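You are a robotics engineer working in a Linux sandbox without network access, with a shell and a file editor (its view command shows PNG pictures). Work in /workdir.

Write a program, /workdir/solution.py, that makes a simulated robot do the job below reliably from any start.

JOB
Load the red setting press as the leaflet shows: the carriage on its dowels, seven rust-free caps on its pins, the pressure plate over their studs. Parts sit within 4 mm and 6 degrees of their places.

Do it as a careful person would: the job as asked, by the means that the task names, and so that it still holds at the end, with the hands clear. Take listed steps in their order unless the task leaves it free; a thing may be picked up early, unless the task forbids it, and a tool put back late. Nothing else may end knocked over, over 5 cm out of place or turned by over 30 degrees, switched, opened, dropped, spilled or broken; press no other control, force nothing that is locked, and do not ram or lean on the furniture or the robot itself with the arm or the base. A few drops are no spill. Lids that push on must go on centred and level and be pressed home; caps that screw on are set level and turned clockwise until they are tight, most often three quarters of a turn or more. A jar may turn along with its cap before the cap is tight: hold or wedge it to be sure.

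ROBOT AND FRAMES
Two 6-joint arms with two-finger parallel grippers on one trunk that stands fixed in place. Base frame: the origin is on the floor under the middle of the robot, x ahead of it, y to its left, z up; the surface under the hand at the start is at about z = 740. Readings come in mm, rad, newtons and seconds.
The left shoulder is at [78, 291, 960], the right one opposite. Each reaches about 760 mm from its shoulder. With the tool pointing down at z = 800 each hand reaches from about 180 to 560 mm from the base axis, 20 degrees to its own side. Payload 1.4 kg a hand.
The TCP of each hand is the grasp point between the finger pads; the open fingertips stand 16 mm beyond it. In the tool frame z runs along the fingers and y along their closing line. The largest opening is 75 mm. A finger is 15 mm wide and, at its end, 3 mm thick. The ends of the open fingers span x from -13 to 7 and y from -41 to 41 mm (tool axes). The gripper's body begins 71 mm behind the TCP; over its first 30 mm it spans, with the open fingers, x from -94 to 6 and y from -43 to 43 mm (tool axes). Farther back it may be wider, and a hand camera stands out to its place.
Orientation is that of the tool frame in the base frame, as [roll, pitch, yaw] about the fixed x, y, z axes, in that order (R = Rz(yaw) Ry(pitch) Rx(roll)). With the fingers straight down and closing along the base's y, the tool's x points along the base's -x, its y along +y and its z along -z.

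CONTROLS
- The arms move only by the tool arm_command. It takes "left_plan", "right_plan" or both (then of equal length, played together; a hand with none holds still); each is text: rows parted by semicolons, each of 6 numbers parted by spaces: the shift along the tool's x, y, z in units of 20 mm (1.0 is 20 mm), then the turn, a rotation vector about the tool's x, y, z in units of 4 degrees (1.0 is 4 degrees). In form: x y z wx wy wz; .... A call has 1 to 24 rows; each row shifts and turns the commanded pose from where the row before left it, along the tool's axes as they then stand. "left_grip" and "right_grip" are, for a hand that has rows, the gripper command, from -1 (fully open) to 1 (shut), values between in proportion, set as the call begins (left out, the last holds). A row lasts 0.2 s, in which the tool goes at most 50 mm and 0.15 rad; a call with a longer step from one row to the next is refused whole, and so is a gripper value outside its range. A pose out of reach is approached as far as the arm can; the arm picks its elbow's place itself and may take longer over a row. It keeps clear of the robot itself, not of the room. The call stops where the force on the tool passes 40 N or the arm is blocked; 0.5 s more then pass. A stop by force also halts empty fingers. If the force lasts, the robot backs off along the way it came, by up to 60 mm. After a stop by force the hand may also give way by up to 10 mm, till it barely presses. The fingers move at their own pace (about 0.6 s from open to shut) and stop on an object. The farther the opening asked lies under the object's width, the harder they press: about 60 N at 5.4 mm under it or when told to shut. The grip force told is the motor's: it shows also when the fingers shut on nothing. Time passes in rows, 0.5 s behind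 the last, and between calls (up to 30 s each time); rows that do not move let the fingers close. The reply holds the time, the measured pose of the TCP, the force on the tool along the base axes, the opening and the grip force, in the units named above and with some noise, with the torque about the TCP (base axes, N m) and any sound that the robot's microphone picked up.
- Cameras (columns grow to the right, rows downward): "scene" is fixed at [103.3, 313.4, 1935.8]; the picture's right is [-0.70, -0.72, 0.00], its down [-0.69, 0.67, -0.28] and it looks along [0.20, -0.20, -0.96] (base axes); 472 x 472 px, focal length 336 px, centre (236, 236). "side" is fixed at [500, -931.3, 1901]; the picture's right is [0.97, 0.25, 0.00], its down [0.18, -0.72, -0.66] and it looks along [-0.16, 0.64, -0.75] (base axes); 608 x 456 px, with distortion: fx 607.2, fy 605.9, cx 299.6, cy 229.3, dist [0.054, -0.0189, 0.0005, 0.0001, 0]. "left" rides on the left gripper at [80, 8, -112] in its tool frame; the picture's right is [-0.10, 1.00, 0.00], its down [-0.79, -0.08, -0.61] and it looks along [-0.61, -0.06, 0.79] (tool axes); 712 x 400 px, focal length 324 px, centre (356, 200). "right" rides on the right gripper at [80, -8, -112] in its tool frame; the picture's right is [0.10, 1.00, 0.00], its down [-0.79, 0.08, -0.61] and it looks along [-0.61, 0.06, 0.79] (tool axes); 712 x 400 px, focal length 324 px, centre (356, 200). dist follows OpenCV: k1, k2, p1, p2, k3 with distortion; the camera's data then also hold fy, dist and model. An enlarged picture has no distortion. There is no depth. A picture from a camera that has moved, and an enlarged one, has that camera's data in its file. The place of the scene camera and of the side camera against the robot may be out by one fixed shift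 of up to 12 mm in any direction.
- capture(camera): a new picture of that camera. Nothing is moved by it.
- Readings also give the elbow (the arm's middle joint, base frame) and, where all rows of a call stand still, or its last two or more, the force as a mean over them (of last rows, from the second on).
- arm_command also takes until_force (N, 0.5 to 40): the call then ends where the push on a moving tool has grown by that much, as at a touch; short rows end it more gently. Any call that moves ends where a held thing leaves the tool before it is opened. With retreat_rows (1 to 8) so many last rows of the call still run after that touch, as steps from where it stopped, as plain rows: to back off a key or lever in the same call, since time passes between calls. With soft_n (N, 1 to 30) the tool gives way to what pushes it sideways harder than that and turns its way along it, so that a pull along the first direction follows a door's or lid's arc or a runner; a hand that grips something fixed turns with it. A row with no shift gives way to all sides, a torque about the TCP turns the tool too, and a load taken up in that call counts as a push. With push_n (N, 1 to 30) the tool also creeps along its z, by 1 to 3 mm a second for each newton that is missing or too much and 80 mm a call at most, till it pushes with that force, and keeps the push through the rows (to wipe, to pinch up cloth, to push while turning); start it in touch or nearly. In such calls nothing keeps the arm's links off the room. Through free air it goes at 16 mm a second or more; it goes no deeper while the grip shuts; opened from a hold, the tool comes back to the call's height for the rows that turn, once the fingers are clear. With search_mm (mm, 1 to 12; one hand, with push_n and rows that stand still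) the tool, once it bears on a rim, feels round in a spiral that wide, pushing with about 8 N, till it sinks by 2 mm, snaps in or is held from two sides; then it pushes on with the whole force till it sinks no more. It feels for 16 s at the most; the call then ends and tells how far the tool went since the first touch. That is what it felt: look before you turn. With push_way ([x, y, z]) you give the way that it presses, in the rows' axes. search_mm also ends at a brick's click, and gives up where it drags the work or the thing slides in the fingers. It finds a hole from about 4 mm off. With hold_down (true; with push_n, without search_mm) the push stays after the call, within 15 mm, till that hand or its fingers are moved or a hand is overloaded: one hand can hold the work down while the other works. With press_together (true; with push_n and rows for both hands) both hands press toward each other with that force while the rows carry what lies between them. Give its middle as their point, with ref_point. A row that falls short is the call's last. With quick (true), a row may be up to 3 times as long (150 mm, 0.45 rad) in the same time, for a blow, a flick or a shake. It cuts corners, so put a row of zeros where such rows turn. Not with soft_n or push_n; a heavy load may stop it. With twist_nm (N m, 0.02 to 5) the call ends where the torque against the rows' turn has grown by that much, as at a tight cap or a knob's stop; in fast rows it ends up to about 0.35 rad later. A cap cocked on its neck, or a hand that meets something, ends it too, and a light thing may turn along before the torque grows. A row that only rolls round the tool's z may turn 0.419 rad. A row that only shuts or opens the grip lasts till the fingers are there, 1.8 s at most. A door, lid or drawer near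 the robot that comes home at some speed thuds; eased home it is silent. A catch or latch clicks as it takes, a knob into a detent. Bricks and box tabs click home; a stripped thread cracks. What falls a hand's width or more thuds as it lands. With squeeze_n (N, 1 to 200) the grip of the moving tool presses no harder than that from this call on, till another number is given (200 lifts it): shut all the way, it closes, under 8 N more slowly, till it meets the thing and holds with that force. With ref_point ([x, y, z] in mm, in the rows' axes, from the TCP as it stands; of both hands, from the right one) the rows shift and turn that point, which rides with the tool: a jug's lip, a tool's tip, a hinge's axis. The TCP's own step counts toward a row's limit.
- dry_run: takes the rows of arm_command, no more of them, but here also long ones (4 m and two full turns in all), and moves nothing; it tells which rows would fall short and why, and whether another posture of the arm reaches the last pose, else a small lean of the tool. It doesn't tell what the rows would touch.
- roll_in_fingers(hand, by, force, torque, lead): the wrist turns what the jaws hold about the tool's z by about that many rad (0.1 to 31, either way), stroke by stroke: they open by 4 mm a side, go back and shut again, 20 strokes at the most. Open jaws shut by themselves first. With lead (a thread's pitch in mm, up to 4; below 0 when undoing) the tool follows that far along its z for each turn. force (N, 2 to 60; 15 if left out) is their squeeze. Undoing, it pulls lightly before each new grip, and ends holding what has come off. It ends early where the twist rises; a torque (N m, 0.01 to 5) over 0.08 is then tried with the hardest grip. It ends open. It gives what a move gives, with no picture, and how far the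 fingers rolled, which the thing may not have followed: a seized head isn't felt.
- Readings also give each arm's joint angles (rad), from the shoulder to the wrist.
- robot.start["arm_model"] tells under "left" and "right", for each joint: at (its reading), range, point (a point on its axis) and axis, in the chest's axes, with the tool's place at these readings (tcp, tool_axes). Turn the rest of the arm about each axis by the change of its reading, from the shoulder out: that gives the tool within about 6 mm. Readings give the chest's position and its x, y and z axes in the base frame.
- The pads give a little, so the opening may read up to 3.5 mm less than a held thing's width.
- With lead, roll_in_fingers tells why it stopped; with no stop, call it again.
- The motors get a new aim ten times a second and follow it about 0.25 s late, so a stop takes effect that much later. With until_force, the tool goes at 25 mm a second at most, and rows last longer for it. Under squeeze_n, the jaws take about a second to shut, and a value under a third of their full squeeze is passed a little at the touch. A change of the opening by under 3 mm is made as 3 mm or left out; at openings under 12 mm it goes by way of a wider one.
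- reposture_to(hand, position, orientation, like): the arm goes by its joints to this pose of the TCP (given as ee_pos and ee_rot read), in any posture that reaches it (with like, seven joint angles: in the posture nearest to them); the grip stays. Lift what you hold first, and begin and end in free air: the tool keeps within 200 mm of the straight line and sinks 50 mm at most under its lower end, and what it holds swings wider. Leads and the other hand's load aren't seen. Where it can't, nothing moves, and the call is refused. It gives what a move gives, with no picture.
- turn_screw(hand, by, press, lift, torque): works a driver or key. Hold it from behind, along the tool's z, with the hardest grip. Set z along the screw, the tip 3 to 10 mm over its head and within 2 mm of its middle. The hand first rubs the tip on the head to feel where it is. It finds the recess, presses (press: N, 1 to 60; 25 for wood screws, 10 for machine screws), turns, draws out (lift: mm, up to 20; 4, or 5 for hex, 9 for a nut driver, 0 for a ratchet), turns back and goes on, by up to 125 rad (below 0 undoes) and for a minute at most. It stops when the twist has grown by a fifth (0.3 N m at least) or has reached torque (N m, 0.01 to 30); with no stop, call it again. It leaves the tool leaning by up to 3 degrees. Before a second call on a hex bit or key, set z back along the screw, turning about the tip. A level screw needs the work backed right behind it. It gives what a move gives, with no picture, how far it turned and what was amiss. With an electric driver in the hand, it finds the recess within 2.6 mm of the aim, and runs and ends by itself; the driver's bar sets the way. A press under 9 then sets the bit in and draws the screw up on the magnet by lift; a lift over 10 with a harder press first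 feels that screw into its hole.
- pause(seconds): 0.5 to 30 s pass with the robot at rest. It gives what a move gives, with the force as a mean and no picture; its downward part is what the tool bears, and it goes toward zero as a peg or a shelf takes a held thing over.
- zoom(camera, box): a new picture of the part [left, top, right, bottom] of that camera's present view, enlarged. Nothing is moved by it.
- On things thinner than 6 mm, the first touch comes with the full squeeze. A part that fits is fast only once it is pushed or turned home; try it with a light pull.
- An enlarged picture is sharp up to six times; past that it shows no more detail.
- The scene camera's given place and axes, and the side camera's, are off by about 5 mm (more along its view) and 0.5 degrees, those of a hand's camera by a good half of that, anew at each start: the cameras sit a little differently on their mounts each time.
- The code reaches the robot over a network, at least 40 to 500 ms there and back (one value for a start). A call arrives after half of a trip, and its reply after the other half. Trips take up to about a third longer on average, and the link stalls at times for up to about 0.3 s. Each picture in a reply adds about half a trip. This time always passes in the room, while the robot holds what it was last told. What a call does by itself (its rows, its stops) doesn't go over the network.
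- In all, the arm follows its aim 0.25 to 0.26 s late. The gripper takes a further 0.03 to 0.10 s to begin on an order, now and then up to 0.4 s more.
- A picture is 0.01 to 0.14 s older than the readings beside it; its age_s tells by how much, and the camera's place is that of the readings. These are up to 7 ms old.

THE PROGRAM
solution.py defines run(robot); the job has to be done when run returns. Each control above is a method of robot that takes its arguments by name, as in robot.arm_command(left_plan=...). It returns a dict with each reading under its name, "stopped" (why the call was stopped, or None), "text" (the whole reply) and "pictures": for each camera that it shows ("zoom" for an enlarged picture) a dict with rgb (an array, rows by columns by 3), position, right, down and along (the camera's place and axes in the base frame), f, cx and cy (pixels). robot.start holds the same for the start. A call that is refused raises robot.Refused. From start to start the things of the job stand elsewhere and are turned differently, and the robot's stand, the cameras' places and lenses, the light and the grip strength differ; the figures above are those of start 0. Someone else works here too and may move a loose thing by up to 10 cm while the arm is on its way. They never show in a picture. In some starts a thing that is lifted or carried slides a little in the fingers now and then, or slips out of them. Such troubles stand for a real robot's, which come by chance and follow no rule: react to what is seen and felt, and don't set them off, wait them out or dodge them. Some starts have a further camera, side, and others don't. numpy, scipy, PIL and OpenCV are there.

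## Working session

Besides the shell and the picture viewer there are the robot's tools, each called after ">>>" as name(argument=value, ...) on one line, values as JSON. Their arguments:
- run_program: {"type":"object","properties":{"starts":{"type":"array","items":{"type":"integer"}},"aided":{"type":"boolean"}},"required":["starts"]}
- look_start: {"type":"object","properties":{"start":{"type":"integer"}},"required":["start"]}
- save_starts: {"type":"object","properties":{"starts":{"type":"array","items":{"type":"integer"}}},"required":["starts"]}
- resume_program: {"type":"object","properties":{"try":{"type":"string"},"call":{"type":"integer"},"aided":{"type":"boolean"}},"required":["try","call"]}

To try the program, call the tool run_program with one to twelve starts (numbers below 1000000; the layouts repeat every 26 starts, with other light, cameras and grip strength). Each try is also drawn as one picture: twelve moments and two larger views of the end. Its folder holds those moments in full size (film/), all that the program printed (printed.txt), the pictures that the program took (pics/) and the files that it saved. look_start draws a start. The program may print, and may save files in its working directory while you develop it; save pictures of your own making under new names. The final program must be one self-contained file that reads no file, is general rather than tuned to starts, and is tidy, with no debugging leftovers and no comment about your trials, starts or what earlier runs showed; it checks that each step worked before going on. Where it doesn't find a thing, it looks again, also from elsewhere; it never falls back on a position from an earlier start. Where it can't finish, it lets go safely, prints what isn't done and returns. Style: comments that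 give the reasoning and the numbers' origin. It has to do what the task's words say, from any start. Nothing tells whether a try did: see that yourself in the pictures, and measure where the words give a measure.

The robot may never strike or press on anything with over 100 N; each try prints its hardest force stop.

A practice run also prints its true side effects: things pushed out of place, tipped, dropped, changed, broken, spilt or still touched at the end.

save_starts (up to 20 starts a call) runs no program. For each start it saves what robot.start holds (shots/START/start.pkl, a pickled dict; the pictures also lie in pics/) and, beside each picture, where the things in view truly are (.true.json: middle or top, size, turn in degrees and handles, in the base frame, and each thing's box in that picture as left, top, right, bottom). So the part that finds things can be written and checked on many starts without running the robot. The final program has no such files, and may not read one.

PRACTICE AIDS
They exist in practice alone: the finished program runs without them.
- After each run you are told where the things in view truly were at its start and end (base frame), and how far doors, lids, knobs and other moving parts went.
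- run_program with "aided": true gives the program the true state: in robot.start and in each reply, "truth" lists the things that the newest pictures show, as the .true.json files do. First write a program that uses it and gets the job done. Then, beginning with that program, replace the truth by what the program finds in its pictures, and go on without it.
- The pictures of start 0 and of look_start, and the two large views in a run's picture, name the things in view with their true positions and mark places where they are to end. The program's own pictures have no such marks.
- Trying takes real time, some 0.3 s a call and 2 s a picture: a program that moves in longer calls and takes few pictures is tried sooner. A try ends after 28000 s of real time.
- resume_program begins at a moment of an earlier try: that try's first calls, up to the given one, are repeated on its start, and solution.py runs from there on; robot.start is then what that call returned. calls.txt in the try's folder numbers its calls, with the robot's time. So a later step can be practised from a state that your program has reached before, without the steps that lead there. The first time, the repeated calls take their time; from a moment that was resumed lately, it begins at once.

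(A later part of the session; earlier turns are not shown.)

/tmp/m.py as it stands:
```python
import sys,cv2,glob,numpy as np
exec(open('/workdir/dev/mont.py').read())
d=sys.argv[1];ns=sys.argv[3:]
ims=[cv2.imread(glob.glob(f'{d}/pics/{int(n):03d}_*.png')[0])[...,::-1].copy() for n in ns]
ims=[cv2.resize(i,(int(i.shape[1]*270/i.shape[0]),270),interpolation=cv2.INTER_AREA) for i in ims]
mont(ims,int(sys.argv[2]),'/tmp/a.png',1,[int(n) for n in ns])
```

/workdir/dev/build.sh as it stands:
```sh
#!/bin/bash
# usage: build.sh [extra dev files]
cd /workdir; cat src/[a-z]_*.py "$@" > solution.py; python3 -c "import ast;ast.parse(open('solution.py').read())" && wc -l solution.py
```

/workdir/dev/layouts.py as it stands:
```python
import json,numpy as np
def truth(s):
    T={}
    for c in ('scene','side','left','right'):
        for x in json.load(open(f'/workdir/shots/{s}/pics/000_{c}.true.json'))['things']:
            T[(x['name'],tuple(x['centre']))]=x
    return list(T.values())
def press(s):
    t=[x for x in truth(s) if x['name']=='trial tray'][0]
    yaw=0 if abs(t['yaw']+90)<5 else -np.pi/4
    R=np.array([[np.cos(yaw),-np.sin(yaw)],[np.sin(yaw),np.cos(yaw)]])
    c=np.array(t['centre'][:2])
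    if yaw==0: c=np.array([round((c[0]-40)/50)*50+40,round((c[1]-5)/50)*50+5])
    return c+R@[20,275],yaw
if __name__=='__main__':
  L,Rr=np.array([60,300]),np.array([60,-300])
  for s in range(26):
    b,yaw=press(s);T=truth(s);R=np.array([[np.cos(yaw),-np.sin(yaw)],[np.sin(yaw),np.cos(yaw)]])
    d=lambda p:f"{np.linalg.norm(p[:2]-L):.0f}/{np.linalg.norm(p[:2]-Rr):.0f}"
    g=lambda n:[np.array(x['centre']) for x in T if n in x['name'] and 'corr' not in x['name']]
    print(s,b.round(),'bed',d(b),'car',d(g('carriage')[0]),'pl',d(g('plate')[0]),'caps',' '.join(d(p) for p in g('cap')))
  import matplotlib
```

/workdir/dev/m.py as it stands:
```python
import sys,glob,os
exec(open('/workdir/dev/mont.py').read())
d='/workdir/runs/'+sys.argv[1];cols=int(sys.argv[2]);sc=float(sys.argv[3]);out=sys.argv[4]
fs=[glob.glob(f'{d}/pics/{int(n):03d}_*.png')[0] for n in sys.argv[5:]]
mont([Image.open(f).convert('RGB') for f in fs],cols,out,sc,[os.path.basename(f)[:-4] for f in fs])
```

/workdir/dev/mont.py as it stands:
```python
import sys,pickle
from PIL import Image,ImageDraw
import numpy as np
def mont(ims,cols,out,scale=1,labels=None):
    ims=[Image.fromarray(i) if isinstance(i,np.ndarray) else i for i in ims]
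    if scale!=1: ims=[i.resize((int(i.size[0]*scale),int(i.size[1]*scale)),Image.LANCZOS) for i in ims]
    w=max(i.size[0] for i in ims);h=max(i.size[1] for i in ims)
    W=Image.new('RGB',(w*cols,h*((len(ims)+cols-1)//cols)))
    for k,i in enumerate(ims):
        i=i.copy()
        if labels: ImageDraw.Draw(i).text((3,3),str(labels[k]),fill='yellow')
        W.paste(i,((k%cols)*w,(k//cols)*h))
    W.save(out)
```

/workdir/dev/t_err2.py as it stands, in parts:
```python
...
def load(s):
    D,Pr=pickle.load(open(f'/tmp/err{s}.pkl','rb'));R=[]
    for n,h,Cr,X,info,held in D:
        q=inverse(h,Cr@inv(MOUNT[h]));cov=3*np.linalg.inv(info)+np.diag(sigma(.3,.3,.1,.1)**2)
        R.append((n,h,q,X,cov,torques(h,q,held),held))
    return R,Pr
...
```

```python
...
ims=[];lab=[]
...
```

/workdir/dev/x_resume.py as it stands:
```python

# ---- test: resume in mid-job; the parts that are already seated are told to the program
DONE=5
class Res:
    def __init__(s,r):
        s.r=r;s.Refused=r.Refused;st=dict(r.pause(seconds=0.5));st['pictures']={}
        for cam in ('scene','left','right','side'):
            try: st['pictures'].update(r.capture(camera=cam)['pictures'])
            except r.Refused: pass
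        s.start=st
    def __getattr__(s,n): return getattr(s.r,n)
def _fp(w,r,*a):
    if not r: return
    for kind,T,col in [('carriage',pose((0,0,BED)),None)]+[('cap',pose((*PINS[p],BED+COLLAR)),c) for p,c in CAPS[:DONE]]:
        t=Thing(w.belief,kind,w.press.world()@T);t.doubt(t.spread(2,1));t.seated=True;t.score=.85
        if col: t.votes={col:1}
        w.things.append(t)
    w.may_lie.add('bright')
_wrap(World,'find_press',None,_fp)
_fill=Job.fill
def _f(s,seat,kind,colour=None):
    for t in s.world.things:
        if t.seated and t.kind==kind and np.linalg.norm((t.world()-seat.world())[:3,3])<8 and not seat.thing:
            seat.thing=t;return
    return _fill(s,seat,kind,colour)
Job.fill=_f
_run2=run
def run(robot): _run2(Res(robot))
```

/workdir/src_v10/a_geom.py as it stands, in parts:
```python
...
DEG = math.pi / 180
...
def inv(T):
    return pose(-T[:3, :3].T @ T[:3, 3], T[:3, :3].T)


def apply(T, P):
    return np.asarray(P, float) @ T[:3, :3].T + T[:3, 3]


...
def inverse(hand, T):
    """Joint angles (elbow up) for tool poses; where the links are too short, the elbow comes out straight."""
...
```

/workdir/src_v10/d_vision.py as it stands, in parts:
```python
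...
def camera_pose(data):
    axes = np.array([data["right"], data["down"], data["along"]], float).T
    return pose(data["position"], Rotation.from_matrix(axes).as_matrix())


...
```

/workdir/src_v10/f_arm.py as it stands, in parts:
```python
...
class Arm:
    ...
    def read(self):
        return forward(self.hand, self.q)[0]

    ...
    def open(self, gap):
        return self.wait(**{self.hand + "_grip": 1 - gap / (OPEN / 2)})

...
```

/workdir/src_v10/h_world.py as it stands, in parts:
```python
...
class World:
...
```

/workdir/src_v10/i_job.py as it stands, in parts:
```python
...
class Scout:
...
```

View /tmp/a.png

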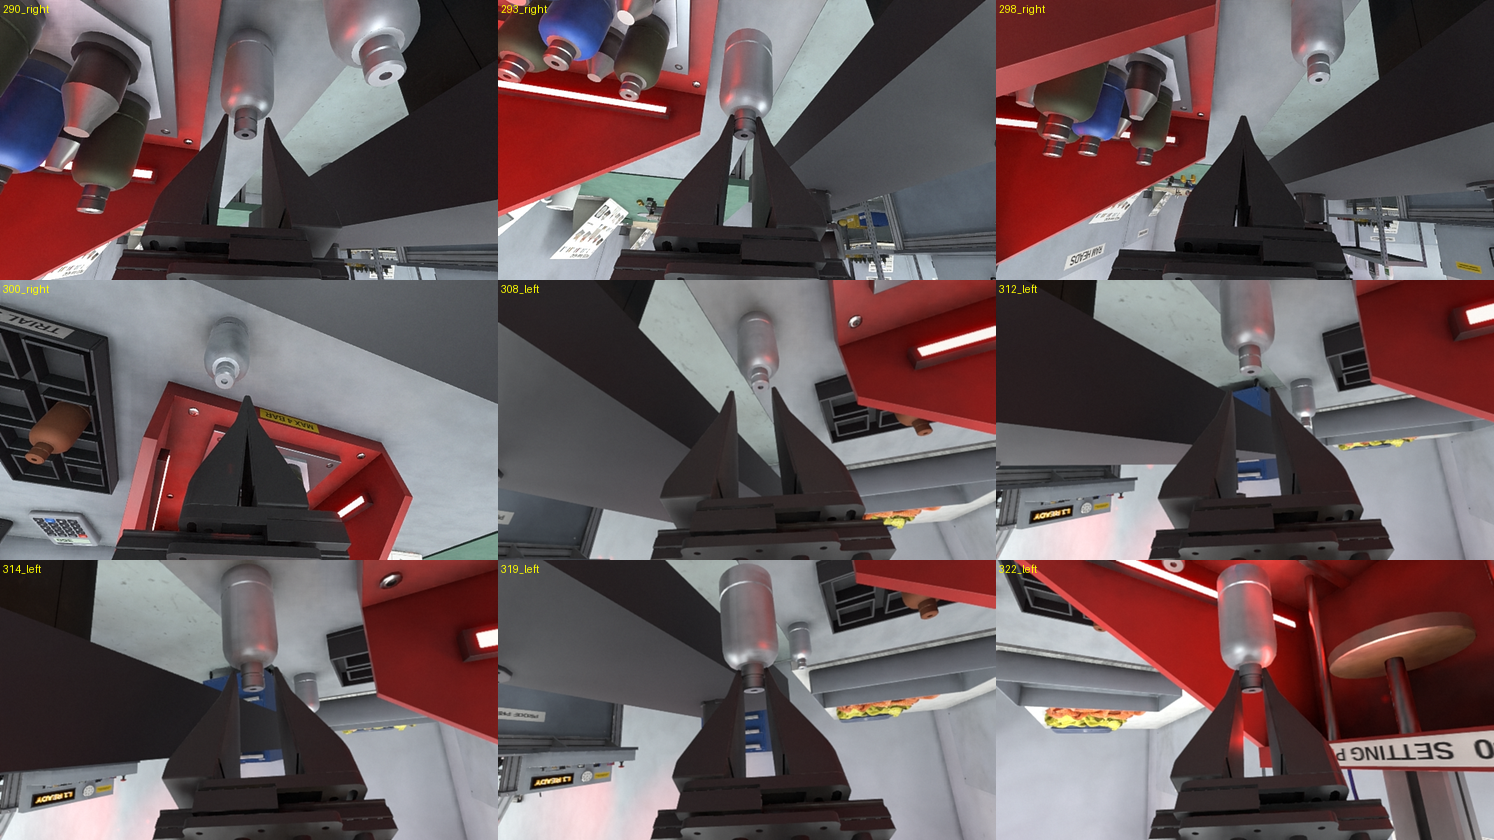

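```bash
cd /workdir; cat > dev/t_path.py <<'EOF'
exec(open('/workdir/dev/env.py').read())
import os
class R: start=pickle.load(open('/workdir/shots/0/start.pkl','rb'))
w=World(R);M={a.hand:inv(a.mount) for a in w.arms}
d='/workdir/runs/'+sys.argv[1];a,b=int(sys.argv[2]),int(sys.argv[3])
for f in sorted(glob.glob(d+'/pics/*_left.json')+glob.glob(d+'/pics/*_right.json'),key=lambda f:int(os.path.basename(f).split('_')[0])):
    n,h=os.path.basename(f)[:-5].split('_')
    if a<=int(n)<=b:
        D=json.load(open(f));T=camera_pose(D)@M[h]
        print(n,h,T[:3,3],f"tilt {math.degrees(math.atan2(-T[2,0],-T[2,2])):.0f} head {math.degrees(math.atan2(-T[0,1],T[1,1])):.0f}",inverse(h,T)/DEG)
EOF
python3 dev/t_path.py 040_start1114 280 301; sed -n 262,290p runs/040_start1114/calls.txt | tr '\n' ';'; echo; python3 dev/t_path.py 040_start1115 340 365;  python3 dev/t_path.py 040_start1115 150 182; cat runs/040_start1114/pics/293_right.json | head -40 | tr -d ' \n'
```

```text
281 right [344.15  39.4  917.33] tilt 21 head 68 [ 49.66  29.34  81.75  48.83   5.76 -17.85]
284 right [249.71  -3.87 867.44] tilt 22 head 54 [ 57.83  12.72 116.96  28.87  -1.86   3.23]
287 right [268.99   6.88 850.21] tilt 25 head 98 [ 52.67  17.95 114.69  28.23  17.02 -42.76]
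290 right [269.33   7.35 823.66] tilt 25 head 98 [ 52.58  21.3  117.01  22.75  17.23 -42.75]
293 right [268.89   7.07 919.48] tilt 25 head 98 [ 52.61  13.19 103.83  44.64  17.17 -42.44]
298 right [274.2  -61.72 864.73] tilt 35 head 95 [ 39.69   3.53 130.86  23.24  27.42 -49.6 ]
300 right [223.85 -48.97 854.33] tilt 7 head 14 [ 53.52  14.52 116.95  42.85  -3.61  39.23]
262 518.2 s capture;263 533.7 s arm_command;264 533.8 s capture;265 564.8 s arm_command;266 569.8 s arm_command;267 571.0 s arm_command;268 576.4 s arm_command;269 581.5 s arm_command;270 583.5 s arm_command;271 583.5 s capture;272 587.5 s arm_command;273 589.5 s arm_command;274 590.7 s arm_command;275 590.8 s capture;276 594.1 s arm_command;277 594.2 s capture;278 596.5 s arm_command;279 598.3 s arm_command;280 600.7 s arm_command;281 600.8 s capture;282 606.1 s arm_command;283 607.3 s arm_command;284 607.4 s capture;285 611.3 s arm_command;286 611.4 s capture;287 615.3 s arm_command;288 616.5 s arm_command;289 616.6 s capture;290 619.0 s arm_command;
342 right [357.33  23.57 864.48] tilt 38 head 19 [ 51.78  21.7  110.64  14.06 -18.53  27.54]
346 right [337.51   7.88 910.12] tilt 17 head 45 [47.42 26.06 87.89 48.51  0.69  2.61]
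348 right [ 231.41 -340.41  867.08] tilt -13 head -19 [-15.51   7.86 126.93  58.     1.51   3.26]
352 right [ 218.15 -340.55  852.61] tilt -18 head -53 [-27.73  10.27 130.78  56.23   6.75  24.4 ]
354 right [ 218.12 -340.34  822.24] tilt -18 head -53 [-28.11  14.87 133.87  48.24   7.17  24.42]
359 right [ 217.81 -342.27  923.17] tilt -18 head -53 [-28.47   2.1  121.59  73.32   6.99  23.95]
363 right [ 250.98 -258.4   873.64] tilt 17 head -17 [ 12.67 -18.39 143.87  39.65  -7.71  28.59]
151 right [ 340.45 -349.87  859.95] tilt 18 head -13 [-11.01   2.88 129.63  29.9    1.     2.17]
154 right [ 365.86 -357.61  846.3 ] tilt 25 head 57 [-16.48  14.42 119.42  41.61  24.82 -72.03]
160 right [ 364.86 -357.72  817.96] tilt 25 head 57 [-16.76  17.79 122.65  34.95  25.17 -71.67]
166 right [ 328.12 -319.65  874.03] tilt 17 head -31 [ -3.63  -1.55 130.34  35.47  -7.74  26.73]
170 right [ 313.35 -347.9   871.96] tilt 3 head 6 [ -9.58   9.43 119.3   49.27   2.45 -15.97]
175 right [ 351.84 -351.59  844.3 ] tilt 9 head -17 [-11.14  13.88 120.31  36.48   0.43   5.85]
178 right [ 347.83 -352.86  797.22] tilt 9 head -17 [-11.33  19.68 125.57  25.58   0.11   5.7 ]
181 right [ 349.77 -352.13  758.02] tilt 9 head -16 [-10.9   26.71 127.16  17.13  -0.25   5.6 ]
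{"position":[293.3,-110.7,986.0],"right":[-0.9742,-0.2205,-0.0472],"down":[-0.1426,0.44,0.8866],"along":[-0.1747,0.8705,-0.4601],"f":323.9,"cx":356.0,"cy":200.0,"age_s":0.078}
```

```bash
cd /workdir; python3 dev/m.py 040_start1115 3 0.7 /tmp/b.png 342 346 348 352 354 359 363 403 405
```

```text
(no output)
```

View /tmp/b.png

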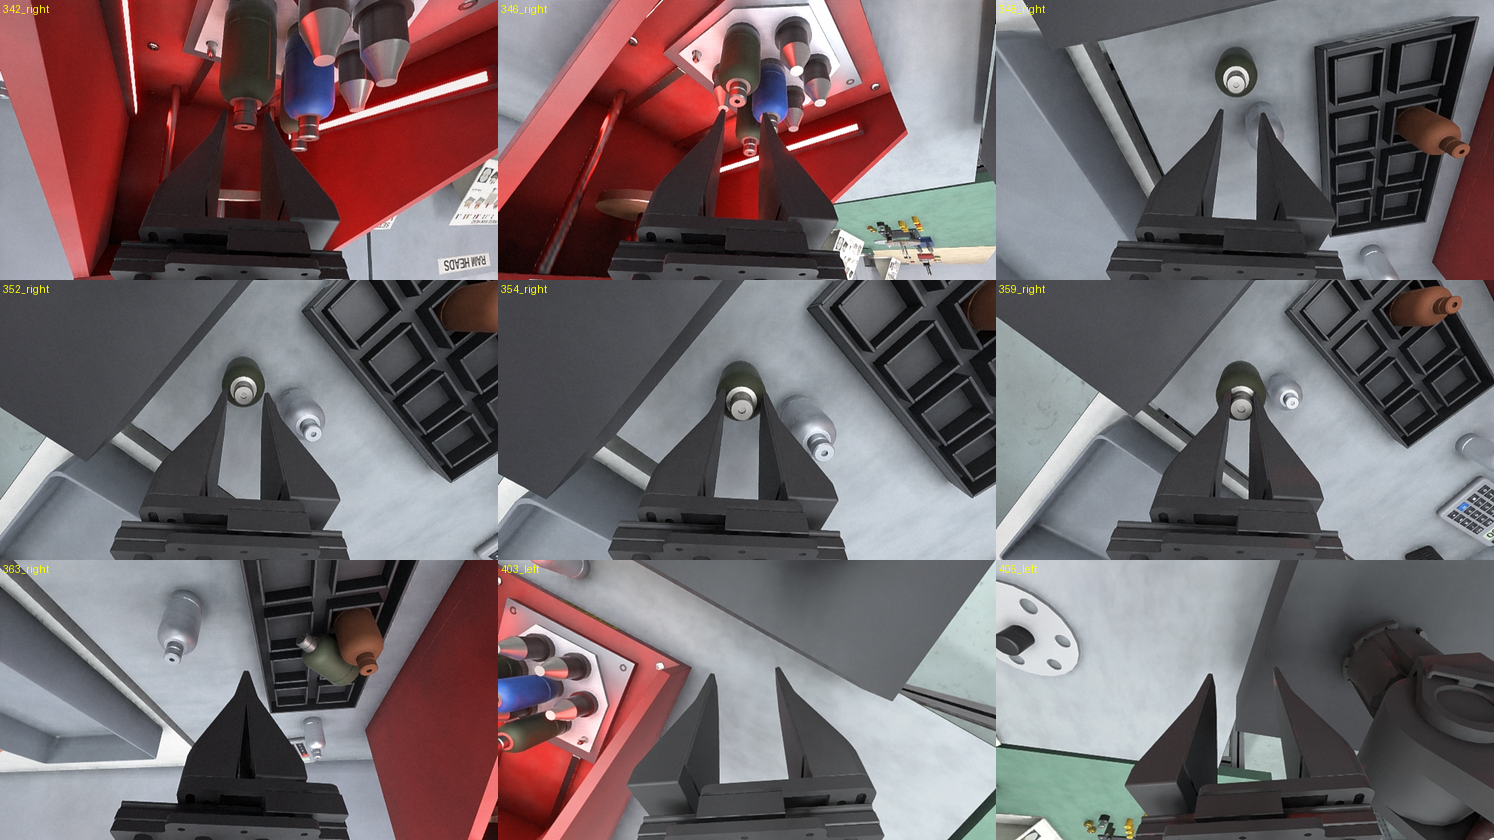

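```bash
cd /workdir; cat > dev/t_sees.py <<'EOF'
exec(open('/workdir/dev/env.py').read())
import os
d='/workdir/runs/'+sys.argv[1];P=np.array(eval(sys.argv[2]),float);n0=int(sys.argv[3]);ims=[];lab=[]
for f in sorted(glob.glob(d+'/pics/*.json'),key=lambda f:int(os.path.basename(f).split('_')[0])):
    n=int(os.path.basename(f).split('_')[0])
    if n<n0: continue
    D=json.load(open(f));Q=apply(inv(camera_pose(D)),P)
    im=cv2.imread(f[:-5]+'.png')[...,::-1];u=np.array([D['cx'],D['cy']])+D['f']*Q[:2]/Q[2]
    if Q[2]>0 and 10<u[0]<im.shape[1]-10 and 10<u[1]<im.shape[0]-10:
        h=90*D['f']/Q[2];S=240;s=S/(2*h);M=np.array([[s,0,S/2-s*u[0]],[0,s,S/2-s*u[1]]])
        ims.append((255*(cv2.warpAffine(np.ascontiguousarray(im),M,(S,S),flags=cv2.INTER_CUBIC)/255)**.7).astype(np.uint8));lab.append(os.path.basename(f)[:-5]+f' {Q[2]:.0f}')
mont(ims[:30],6,'/tmp/a.png',1,lab);print(len(ims))
EOF
python3 dev/t_sees.py 040_start1115 "(329,-190,782)" 360; grep -n -E "capture|zoom" runs/040_start1115/calls.txt | awk '{print NR, $0}' | sed -n 95,125p | tr '\n' ';'; ls runs/040_start1115/pics/*.png | xargs -n1 basename | sort -n | grep -n 363_
```

```text
29
95 273:273 587.2 s capture;96 277:277 595.5 s capture;97 281:281 600.7 s capture;98 286:286 608.0 s capture;99 289:289 615.7 s capture;100 291:291 618.9 s capture;101 293:293 622.4 s capture;102 297:297 627.0 s capture;103 305:305 636.8 s capture;104 309:309 643.0 s capture;105 311:311 650.1 s capture;106 314:314 655.8 s capture;107 316:316 658.5 s capture;108 321:321 665.7 s capture;109 325:325 675.5 s capture;110 329:329 701.2 s zoom;111 330:330 701.8 s zoom;112 331:331 702.0 s zoom;113 332:332 702.2 s zoom;114 333:333 702.3 s zoom;115 334:334 702.5 s zoom;116 335:335 702.7 s zoom;117 336:336 702.8 s zoom;118 337:337 703.0 s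 zoom;119 338:338 703.2 s zoom;120 339:339 703.4 s zoom;121 340:340 703.5 s zoom;122 341:341 703.7 s zoom;123 342:342 703.9 s zoom;124 343:343 704.0 s zoom;125 344:344 704.3 s zoom;113:363_right.png
```

View /tmp/a.png

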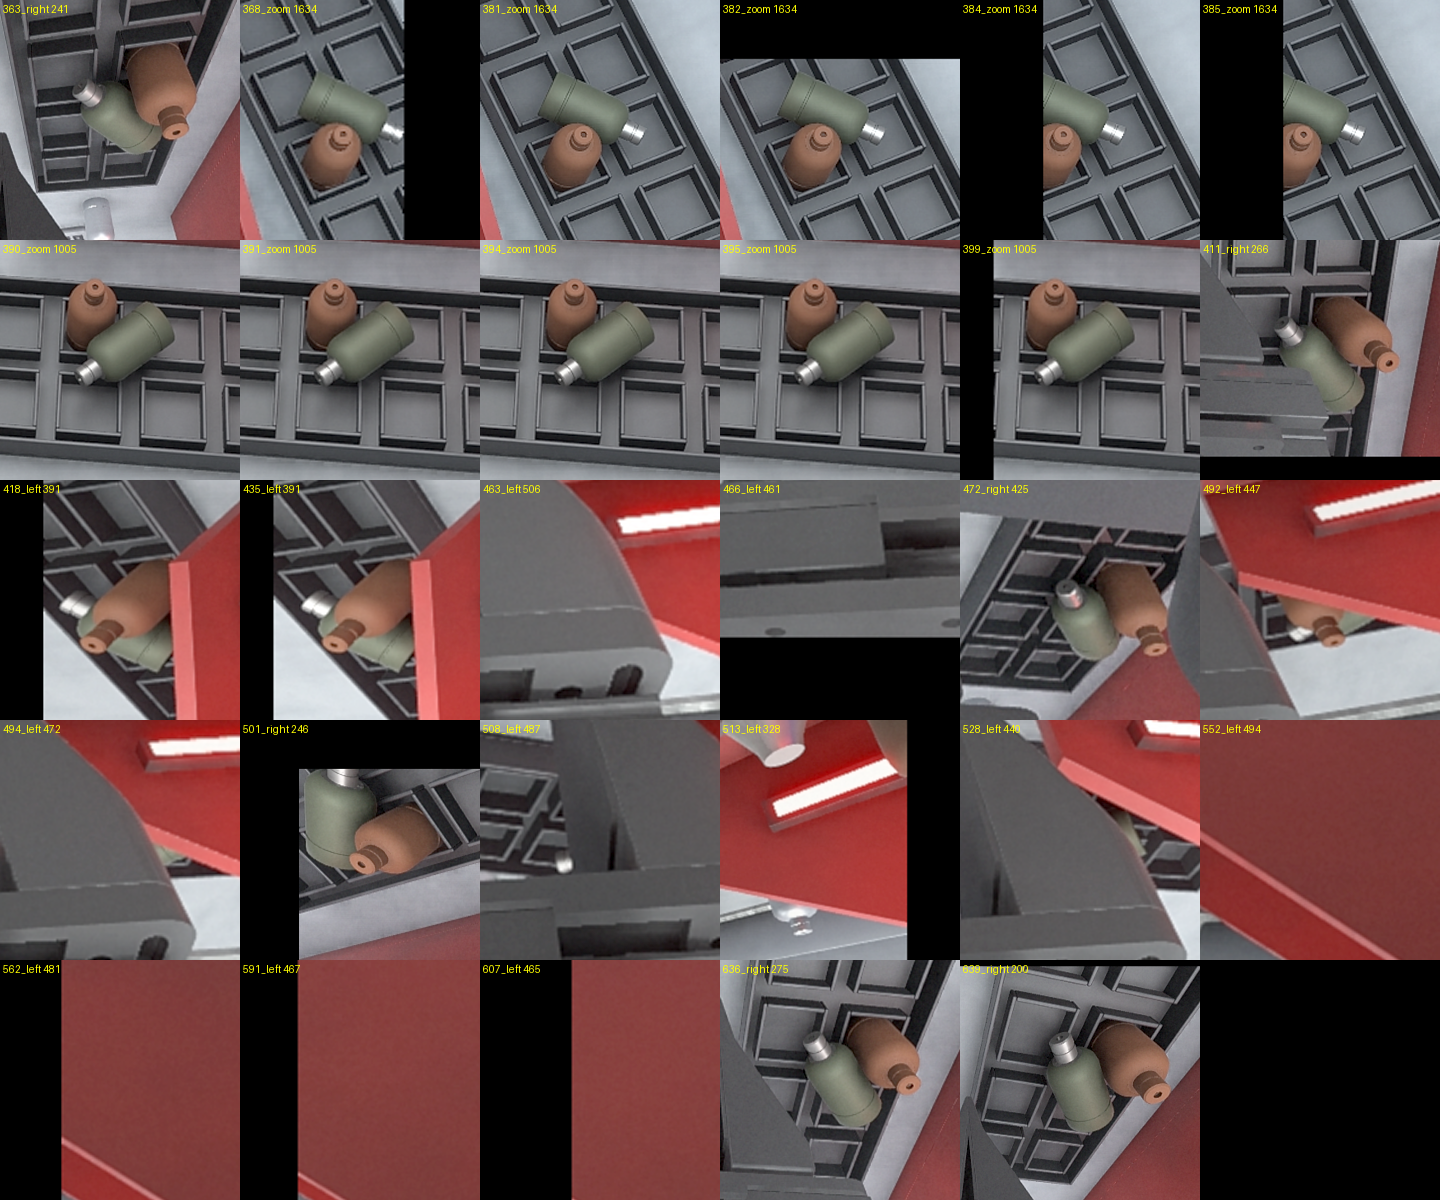

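```bash
cd /workdir; cat src/d_vision.py; sed -n 1,107p src/b_shapes.py
```

```text
# ======================================================================================
# Vision: a shape's edges are laid onto the edges of a picture.
# ======================================================================================
def camera_pose(data):
    axes = np.array([data["right"], data["down"], data["along"]], float).T
    return pose(data["position"], Rotation.from_matrix(axes).as_matrix())


class Picture:
    def __init__(self, data, camera):
        self.camera, self.rgb = camera, np.ascontiguousarray(data["rgb"][..., :3])
        self.f, self.centre = data["f"], np.array([data["cx"], data["cy"]])
        if np.any(data.get("dist", 0)):
            lens = lambda fy: np.array([[self.f, 0, data["cx"] - 0.5], [0, fy, data["cy"] - 0.5], [0, 0, 1]])
            self.rgb = cv2.undistort(self.rgb, lens(data.get("fy", self.f)), np.array(data["dist"], float),
                                     None, lens(self.f))
        self.size = np.array(self.rgb.shape[1::-1])
        self.image = cv2.GaussianBlur(self.rgb.astype(np.float32), (0, 0), 0.7)
        # Most of a picture is plain, so its median slope is its grain; an edge has to stand out from that.
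        self.faint = 1.2 + 2.0 * float(np.median(np.sqrt((self.slope(1, 0) ** 2).mean(2))))
        self._maps = {}

    def slope(self, *way):
        return cv2.Sobel(self.image, -1, *way) / 8

    def pixels(self, Q):
        return self.centre + self.f * Q[..., :2] / np.maximum(Q[..., 2:], 1.0)

    def shows(self, Q, border=3):
        u = self.pixels(Q)
        return (Q[..., 2] > 20) & (u > border).all(-1) & (u < self.size - border).all(-1)

    def edge_strength(self, u, normals, blur):
        """How much edge with these normals lies near the pixels u (last but one axis: the samples)."""
        if not self._maps:
            x, y, ways = self.slope(1, 0), self.slope(0, 1), ring_points((0, 0), [(1, 0)], 16)[:8, :2]
            g = np.array([((x * c + y * s) ** 2).mean(2) for c, s in ways])
            # Only a slope's crest counts, or a soft shadow would outweigh the thin outline of a bright cap.
            beside = lambda m, way: cv2.warpAffine(m, np.c_[np.eye(2), way], m.shape[::-1])
            crest = np.array([(m >= beside(m, way)) & (m > beside(m, -way)) for m, way in zip(g, ways)])
            g = 255 * g / (g + 2 * self.faint ** 2)
            # Texture, which is strong both ways, cancels.
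            self._maps[0] = (crest * np.maximum(g - np.roll(g, 4, 0), 0)).astype(np.uint8)
        if blur not in self._maps:
            blurred = [cv2.GaussianBlur(m.astype(np.float32), (0, 0), blur) for m in self._maps[0]]
            self._maps[blur] = np.array([np.pad(cv2.convertScaleAbs(m, alpha=3 * blur), 1) for m in blurred])
        way = np.round(np.arctan2(normals[:, 1], normals[:, 0]) * 8 / math.pi).astype(int) % 8
        v = np.clip(u + 1, 0, self.size + 1).astype(np.int32)
        return self._maps[blur][way, v[..., 1], v[..., 0]]

    def crossings(self, u, normals, reach):
        """Offsets and strengths (0 to 1) of the edges that cross each normal within reach pixels."""
        along = np.arange(-reach - 1, reach + 1.01, 0.5)
        profile = 0
        for aside in range(-2, 3):
            at = u[:, None] - 0.5 + along[:, None] * normals[:, None] + aside * normals[:, None, ::-1] * (1, -1)
            profile = profile + cv2.remap(self.image, at.astype(np.float32), None, cv2.INTER_LINEAR,
                                          borderMode=cv2.BORDER_REPLICATE) / 5
        slope = np.sqrt(((profile[:, 2:] - profile[:, :-2]) ** 2).mean(2))
        a, b, c = slope[:, :-2], slope[:, 1:-1], slope[:, 2:]
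        peak = (b > a) & (b >= c)
        return (along[2:-2] + peak * 0.25 * (a - c) / np.minimum(a - 2 * b + c, -1e-6),
                peak * b ** 2 / (b ** 2 + self.faint ** 2))


def unhidden(Q, blockers):
    """Which points of the camera's frame no blocker (shape, pose in that frame, growth) hides."""
    free = np.ones(len(Q), bool)
    for shape, X, grow in blockers:
        back = inv(X)
        local = apply(back, Q)
        for solid in shape.solids:
            i = np.flatnonzero(free)
            free[i[solid.hides(back[:3, 3], local[i], grow)]] = False
    return free


class Outline:
    """The edge samples that a picture should show of a shape at the pose X in the camera's frame."""

    def __init__(self, picture, shape, X, blockers=(), border=3):
        self.picture = picture
        points, steps = shape.edges(inv(X)[:3, 3])
        Q = apply(X, points)
        keep = unhidden(Q, [(shape, X, -0.5)])
        whole = keep.sum()
        keep &= picture.shows(Q, border)
        keep[keep] = unhidden(Q[keep], blockers)
        self.points, self.steps, self.share = points[keep], steps[keep], keep.sum() / max(whole, 1)
        self.put(X)

    def put(self, X):
        """Pixels, normals, weights (one for 4 pixels of edge) and the pixels' rates for a nudge of X."""
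        self.X, Q, half = X, apply(X, self.points), self.steps @ X[:3, :3].T / 2
        self.u = self.picture.pixels(Q)
        run = self.picture.pixels(Q + half) - self.picture.pixels(Q - half)
        self.normals = unit(run)[:, ::-1] * (-1, 1)
        self.weights = np.minimum(1.0, np.linalg.norm(run, axis=1) / 4)
        depth = np.maximum(Q[:, 2, None, None], 1.0)
        shift = (np.eye(2, 3) - Q[:, :2, None] * UP / depth) * self.picture.f / depth
        self.rates = np.concatenate([shift, np.cross((Q - X[:3, 3])[:, None], shift)], 2)

    def guesses(self, spread):
        """The few best poses on a grid over 3 sigma of spread, and the grid's step in pixels."""
        root = np.linalg.cholesky(spread)
        moves = self.rates @ root
        size, ways = np.linalg.eigh(np.einsum("nij,nik->jk", moves, moves) / len(moves))
        size, step = np.sqrt(np.maximum(size, 1e-9)), 2.0
        while np.prod(2 * np.round(3 * size / step) + 1) > 12000:
            step += 1.0
        axes = [np.arange(-n, n + 1) * step / s for n, s in zip(np.round(3 * size / step), size)]
        grid = np.stack(np.meshgrid(*axes), -1).reshape(-1, 6)
        grid = grid[np.linalg.norm(grid, axis=1) < 3.6]
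        some = slice(None, None, 1 + len(moves) // 250)
        merit = np.concatenate([
            self.picture.edge_strength(self.u[some] + np.tensordot(part, moves[some] @ ways, (1, 2)),
                                       self.normals[some], 0.6 * step) @ self.weights[some]
            for part in np.array_split(grid, 1 + len(grid) // 1000)])
        merit *= 1 - 0.01 * (grid ** 2).sum(1)
        found = []
        while len(found) < 4 and merit.max() > 0.6 * (found[0][0] if found else 0):
            best = grid[merit.argmax()]
            found.append((merit.max(), nudge(self.X, root @ ways @ best)))
            merit[np.linalg.norm((grid - best) * size, axis=1) < 2.1 * step] = 0
        return [X for _, X in found] or [self.X], step

    def settle(self, prior, spread, widths):
        """Pulls the samples onto the picture's edges, with a catch range (pixels) that narrows."""
        stiffness = np.linalg.inv(spread)
        for width in widths:
            at, strength = self.picture.crossings(self.u, self.normals, int(3 * width) + 1)
            J, d, back = np.einsum("ni,nij->nj", self.normals, self.rates), np.zeros(6), offset(prior, self.X)
            for _ in range(4):
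                near = strength * np.exp(-0.5 * ((at - (J @ d)[:, None]) / width) ** 2)
                total = near.sum(1) + 1e-9
                miss = (near * at).sum(1) / total
                pull = J.T * (self.weights * total / (total + 0.15) / width ** 2)
                d = np.linalg.solve(pull @ J + stiffness, pull @ miss - stiffness @ back)
            self.put(nudge(self.X, d))
        # score: the share of the outline that lies on an edge; info and rest: what the picture alone says.
        self.score = float(near.max(1) @ self.weights / self.weights.sum())
        self.info = pull @ J + np.diag([1e-5] * 3 + [1e-1] * 3)
        self.rest = np.linalg.solve(self.info, pull @ (miss - J @ d))
        return self


def fit(picture, shape, X, spread, blockers, hints=()):
    """The best Outline near the pose X, which is known to the covariance spread; None if too little shows.
    Hints are poses that are tried besides those that the search finds."""
    first = Outline(picture, shape, X, blockers)
    if first.weights.sum() < 15:
        return None
    guesses, step = first.guesses(spread)
    starts, best = list(hints), None
    for guess in guesses:
        first.put(guess)
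        starts.append(first.settle(X, spread, [w for w in (7, 5, 3.5, 2.5, 1.7) if w <= step]).X)
    for start in starts:
        again = Outline(picture, shape, start, blockers)
        if again.weights.sum() >= 15:
            again.settle(X, spread, (1.3, 1.0, 1.0))
            d = offset(X, again.X)
            again.surprise = float(d @ np.linalg.solve(spread, d))
            again.merit = again.score - 0.005 * again.surprise
            if best is None or again.merit > best.merit:
                best = again
    return best


def scan(picture, shape, places, step, stances, count):
    """Merits and poses of the likeliest ways for a shape to rest on places (step mm apart) in these stances."""
    view = inv(picture.camera.world())
    places = places[picture.shows(apply(view, places), 0)]
    if not len(places):
        return []
    distance = np.linalg.norm(apply(view, places), axis=1).mean()
    blur = max(2.0, round(0.5 * step * picture.f / distance))
    merit, best = np.zeros(len(places)), np.zeros(len(places), int)
    # Within a tile of a tenth of the distance the outline keeps its form.
    tiles = np.unique(np.round(places / (0.1 * distance)), axis=0, return_inverse=True)[1].ravel()
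    for tile in range(tiles.max() + 1):
        i = np.flatnonzero(tiles == tile)
        middle = places[i].mean(0)
        for k, stance in enumerate(stances):
            o = Outline(picture, shape, view @ shifted(stance, middle), border=-1e4)
            some = slice(None, None, 1 + len(o.u) // 120)
            if len(o.u) < 10:
                continue
            Q = apply(o.X, o.points[some]) + ((places[i] - middle) @ view[:3, :3].T)[:, None]
            m = picture.edge_strength(picture.pixels(Q), o.normals[some], blur) @ o.weights[some]
            m /= o.weights[some].sum()
            best[i] = np.where(m > merit[i], k, best[i])
            merit[i] = np.maximum(m, merit[i])
    found = []
    while len(found) < count and merit.max() > 0:
        i = merit.argmax()
        found.append((merit[i], shifted(stances[best[i]], places[i])))
        merit[np.linalg.norm(places - places[i], axis=1) < 22] = 0
    return found


# ======================================================================================
# Shapes.  A shape has edges (to be matched with pictures) and convex solids (which hide
# edges and which the arm must keep clear of), all in its own frame.
# ======================================================================================
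class Solid:
    """The convex hull of some points, kept as half spaces."""

    def __init__(self, points):
        self.points = points = np.asarray(points, float)
        planes = ConvexHull(points).equations
        planes = planes[np.unique(np.round(planes, 3) + 0.0, axis=0, return_index=True)[1]]
        self.n, self.d = planes[:, :3], planes[:, 3]
        self.low, self.high = points.min(0), points.max(0)
        self.middle = (self.low + self.high) / 2
        self.radius = np.linalg.norm(points - self.middle, axis=1).max()

    def distance(self, P):
        """Signed distance; round corners it comes out a little short, which is the safe side."""
        return (P @ self.n.T + self.d).max(-1)

    def hides(self, eye, P, grow):
        """Which points P lie behind the solid (made larger by grow) as seen from eye."""
        ray = P - eye
        t = np.clip(ray @ (self.middle - eye) / (ray * ray).sum(1), 0, 1)
        near = np.linalg.norm(eye + t[:, None] * ray - self.middle, axis=1) < self.radius + 2 * abs(grow)
        hidden = np.zeros(len(P), bool)
        if near.any():
            rate = ray[near] @ self.n.T
            rate[np.abs(rate) < 1e-9] = 1e-9
            cut = -(self.n @ eye + self.d - grow) / rate
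            enter = np.where(rate < 0, cut, 0.0).max(1)
            leave = np.where(rate > 0, cut, 1.0).min(1)
            hidden[near] = enter < leave
        return hidden


def box_points(x, y, z):
    return [(a, b, c) for a in x for b in y for c in z]


def ring_points(centre, profile, n=12):
    a = np.arange(n) * 2 * math.pi / n
    return np.vstack([np.c_[centre[0] + r * np.cos(a), centre[1] + r * np.sin(a), np.full(n, z)] for r, z in profile])


def hexagon(radius):
    return [(radius * math.cos(a), radius * math.sin(a)) for a in (30 + 60 * np.arange(6)) * DEG]


class Shape:
    def __init__(self, spacing):
        self.spacing = spacing
        self.points, self.steps = np.zeros((0, 3)), np.zeros((0, 3))
        self.cones, self.bends, self.solids = [], [], []

    def line(self, *corners):
        for a, b in zip(np.array(corners, float), np.array(corners[1:], float)):
            n = max(1, round(np.linalg.norm(b - a) / self.spacing))
            self._add(a + np.outer(np.arange(n) + 0.5, b - a) / n, np.tile((b - a) / n, (n, 1)))

    def circle(self, centre, r, z):
        self._add(*self._ring(centre, r, z))

    def lathe(self, centre, profile, rims=()):
        """A convex turned body; profile is (radius, height) from below, rims are its sharp rings."""
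        self.cones += [(*centre, *a, *b) for a, b in zip(profile, profile[1:])]
        self.solids.append(Solid(ring_points(centre, profile)))
        for i in rims:
            self.circle(centre, *profile[i])
        for i in set(range(1, len(profile) - 1)) - set(rims):
            points, steps = self._ring(centre, *profile[i])
            out = np.cross(unit(steps), UP)
            faces = [out * (b[1] - a[1]) - UP * (b[0] - a[0]) for a, b in (profile[i - 1:i + 1], profile[i:i + 2])]
            self.bends.append((points, steps, *faces))

    def block(self, points):
        self.solids.append(Solid(points))

    def _ring(self, centre, r, z):
        n = max(12, round(2 * math.pi * r / self.spacing))
        a = np.arange(n) * 2 * math.pi / n
        return ring_points(centre, [(r, z)], n), np.c_[-np.sin(a), np.cos(a), 0 * a] * 2 * math.pi * r / n

    def _add(self, points, steps):
        self.points, self.steps = np.vstack([self.points, points]), np.vstack([self.steps, steps])

    def edges(self, eye):
        """Edge samples and their steps: the sharp edges, and the turned bodies' outlines seen from eye."""
        points, steps = [self.points], [self.steps]
        for x, y, r0, z0, r1, z1 in self.cones:
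            graze = (r0 + (r1 - r0) / (z1 - z0) * (eye[2] - z0)) / max(math.hypot(eye[0] - x, eye[1] - y), 1e-6)
            if abs(graze) >= 1:
                continue
            n = max(1, round(math.hypot(r1 - r0, z1 - z0) / self.spacing))
            for sign in (-1, 1):
                a = math.atan2(eye[1] - y, eye[0] - x) + sign * math.acos(graze)
                start = np.array([x + r0 * math.cos(a), y + r0 * math.sin(a), z0])
                step = np.array([(r1 - r0) * math.cos(a), (r1 - r0) * math.sin(a), z1 - z0]) / n
                points.append(start + np.outer(np.arange(n) + 0.5, step))
                steps.append(np.tile(step, (n, 1)))
        for ring, step, below, above in self.bends:
            outline = ((eye - ring) * below).sum(1) * ((eye - ring) * above).sum(1) < 0
            points.append(ring[outline])
            steps.append(step[outline])
        return np.vstack(points), np.vstack(steps)
```

```bash
cd /workdir; sed -i "s/^DONE=.*/DONE=3/; s/may_lie.add('bright')/may_lie.add('olive')/" dev/x_resume.py
cat > dev/x_stop.py <<'EOF'

# ---- test: stop after the first search
_find=Scout.find
def _fd(s,kind,colour):
    DBG['finds']=DBG.get('finds',0)+1
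    if DBG['finds']>3: raise RuntimeError('enough')
    return _find(s,kind,colour)
Scout.find=_fd
_vp=Scout.viewpoints
def _v(s,*a,**k):
    if DBG['calls']>130: raise RuntimeError('enough')
    return _vp(s,*a,**k)
Scout.viewpoints=_v
EOF
dev/build.sh dev/x_debug.py dev/x_resume.py dev/x_stop.py; sed -n 320,330p runs/040_start1115/calls.txt
```

```text
2091 solution.py
320 665.6 s arm_command
321 665.7 s capture
322 670.4 s arm_command
323 672.0 s arm_command
324 675.4 s arm_command
325 675.5 s capture
326 696.9 s arm_command
327 699.9 s arm_command
328 701.1 s arm_command
329 701.2 s zoom
330 701.8 s zoom
```

>>> resume_program(try="040_start1115", call=325, aided=true)

```text
start 1115: the program ran to its end; ended at 1089 s after 139 calls; force stops 0; side effects: none; picture: runs/041_start1115/film.png
truly, at the start (base frame, mm): setting carriage middle [271.0, 362.0, 769.0], turned 121.0 degrees; blue datum cap middle [365.0, -355.0, 779.0], turned -124.0 degrees; olive trial cap middle [211.0, -345.0, 779.0], turned 133.0 degrees; bright trial cap middle [278.0, -331.0, 779.0], turned -1.0 degrees; olive trial cap middle [231.0, -35.0, 779.0], turned -109.0 degrees; bright trial cap middle [201.0, 35.0, 779.0], turned 57.0 degrees; olive trial cap middle [520.0, -117.0, 779.0], turned -117.0 degrees; bright trial cap middle [564.0, -185.0, 779.0], turned -106.0 degrees; pressure plate middle [459.0, 441.0, 758.0], turned 4.0 degrees; laundry crate middle [350.0, -645.0, 775.0], turned -90.0 degrees; corroded trial cap middle [309.0, -163.0, 785.0], turned -90.0 degrees; trial tray middle [340.0, -195.0, 755.0], turned -90.0 degrees
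truly, at the end (base frame, mm): setting carriage middle [356.0, 80.0, 803.0], turned -90.0 degrees; blue datum cap middle [356.0, 80.0, 826.0], turned 31.0 degrees; olive trial cap middle [329.0, -190.0, 782.0], turned -38.0 degrees; bright trial cap middle [272.0, -332.0, 779.0], turned 0.0 degrees; olive trial cap middle [399.0, 103.0, 826.0], turned 172.0 degrees; bright trial cap middle [201.0, 35.0, 779.0], turned 57.0 degrees; olive trial cap middle [355.0, 28.0, 826.0], turned -176.0 degrees; bright trial cap middle [564.0, -185.0, 779.0], turned -106.0 degrees; pressure plate middle [459.0, 441.0, 758.0], turned 4.0 degrees; corroded trial cap middle [307.0, -161.0, 785.0], turned -90.0 degrees; trial tray middle [340.0, -194.0, 755.0], turned -90.0 degrees
                                 ~~~~~~~~~^^^^^^^^^^^^^^
  File "solution.py", line 2085, in _fd
    return _find(s,kind,colour)
  File "solution.py", line 1612, in find
    views = self.viewpoints(arm, places[left & (apart < 90)])
  File "solution.py", line 2089, in _v
    if DBG['calls']>130: raise RuntimeError('enough')
                         ^^^^^^^^^^^^^^^^^^^^^^^^^^^^
RuntimeError: enough

MB 372 real 444 cpu 305
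```

```bash
cd /workdir; cp dev/final_v10.py solution.py; grep -v "rows" runs/041_start1115/log.txt | cut -c1-220 | head -70
```

```text
[23]   found tray17 0.88 [ -14.8 -276.7    0.3] yaw -0.1 lean 0.0
[23]   found plate18 0.97 [104.8 364.4   0.1] yaw 34.2 lean 0.0
[23]   found brigh19 0.79 [-155.8  -45.5   -0. ] yaw -0.2 lean 0.0
[23]   found brigh20 0.77 [ 210.9 -267.3   -0. ] yaw -0.2 lean 0.0
[23]   found rusty21 0.89 [ -48.3 -242.8    6. ] yaw -0.2 lean 0.0
[23]   found brigh22 0.82 [ -83.2 -415.7   -0. ] yaw -0.2 lean 0.0
[69] sight True [0.86, 0.86, 0.86, 0.86, 0.86, 0.86, 0.86, 0.86, 0.86, 0.86] 0.59
[69]   pic62 left press12:0.86/0.6/0 carri13:0.89/0.4/7 blue14:0.83/0.9/0 olive15:0.87/0.9/0 olive16:0.89/0.8/0 rusty21:0.88/0.6/0 brigh22:0.89/1.0/0 | no:  
[71] sight True [0.89, 0.89, 0.89, 0.89, 0.89, 0.89, 0.89, 0.89, 0.89, 0.89] 0.52
[71]   pic63 left press12:0.89/0.6/1 carri13:0.84/0.6/7 blue14:0.87/0.9/0 olive15:0.86/0.8/0 olive16:0.89/0.7/0 brigh19:0.79/1.0/0 rusty21:0.92/0.5/0 brigh22:0.93/1.0/0 | no:  
[74]   pic64 left press12:0.88/0.2/23 carri13:0.90/0.5/26 blue14:0.82/0.2/1 | no:  
[79] sight True [0.91, 0.91, 0.91, 0.91, 0.91, 0.91, 0.91, 0.91, 0.91, 0.91] 0.52
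[79]   pic65 right press12:0.91/0.7/0 carri13:0.91/0.6/5 blue14:0.92/0.6/0 olive15:0.91/0.6/0 olive16:0.80/0.9/0 brigh19:0.87/0.6/0 brigh20:0.77/0.2/2 | no:  
[81] sight True [0.94, 0.93, 0.94, 0.94, 0.94, 0.94, 0.93, 0.93, 0.94, 0.94] 0.51
[81]   pic66 right press12:0.93/0.5/1 carri13:0.89/0.4/1 olive16:0.87/0.4/2 brigh19:0.84/1.0/0 brigh20:0.81/0.8/1 | no:  
[84]   pic67 right brigh22:0.75/1.0/2 | no:  
[91]   pic68 left press12:0.92/0.2/4 carri13:0.92/0.2/1 brigh19:0.81/0.4/0 | no:  
[98]   pic69 right rusty21:0.83/0.6/9 brigh22:0.71/0.8/10 | no: pre:0.98/0.0/5 
[104]   pic70 left plate18:0.94/1.0/5 | no:  
[110]   pic71 right rusty21:0.85/0.7/3 | no: pre:0.99/0.1/3 
[116]   pic72 left press12:0.92/0.2/3 carri13:0.89/0.2/1 brigh19:0.91/1.0/0 | no:  
[122]   pic73 right rusty21:0.85/0.7/3 brigh22:0.75/0.5/1 | no: pre:0.92/0.1/4 
[127]   pic74 left plate18:0.94/0.8/2 | no:  
[134]   pic75 right press12:0.86/0.3/8 carri13:0.92/0.5/2 blue14:0.86/0.7/0 olive15:0.86/0.5/0 olive16:0.88/1.0/2 rusty21:0.90/0.5/1 brigh22:0.93/0.6/2 | no:  
[134] Traceback (most recent call last):
  File "solution.py", line 2046, in run
    try: _run(Spy(robot))
         ~~~~^^^^^^^^^^^^
  File "solution.py", line 1960, in run
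    job.load_press(todo)
    ~~~~~~~~~~~~~~^^^^^^
  File "solution.py", line 1938, in load_press
    self.fill(pins[pin], "cap", colour)
    ~~~~~~~~~^^^^^^^^^^^^^^^^^^^^^^^^^^
  File "solution.py", line 2075, in _f
    return _fill(s,seat,kind,colour)
  File "solution.py", line 1919, in fill
    things = [seat.thing] if seat.thing else self.find(kind, colour)
                                             ~~~~~~~~~^^^^^^^^^^^^^^
  File "solution.py", line 2085, in _fd
    return _find(s,kind,colour)
  File "solution.py", line 1612, in find
    views = self.viewpoints(arm, places[left & (apart < 90)])
  File "solution.py", line 2089, in _v
    if DBG['calls']>130: raise RuntimeError('enough')
                         ^^^^^^^^^^^^^^^^^^^^^^^^^^^^
RuntimeError: enough

[134] lead pct [2.7 5.2 6.3 6.3]
```

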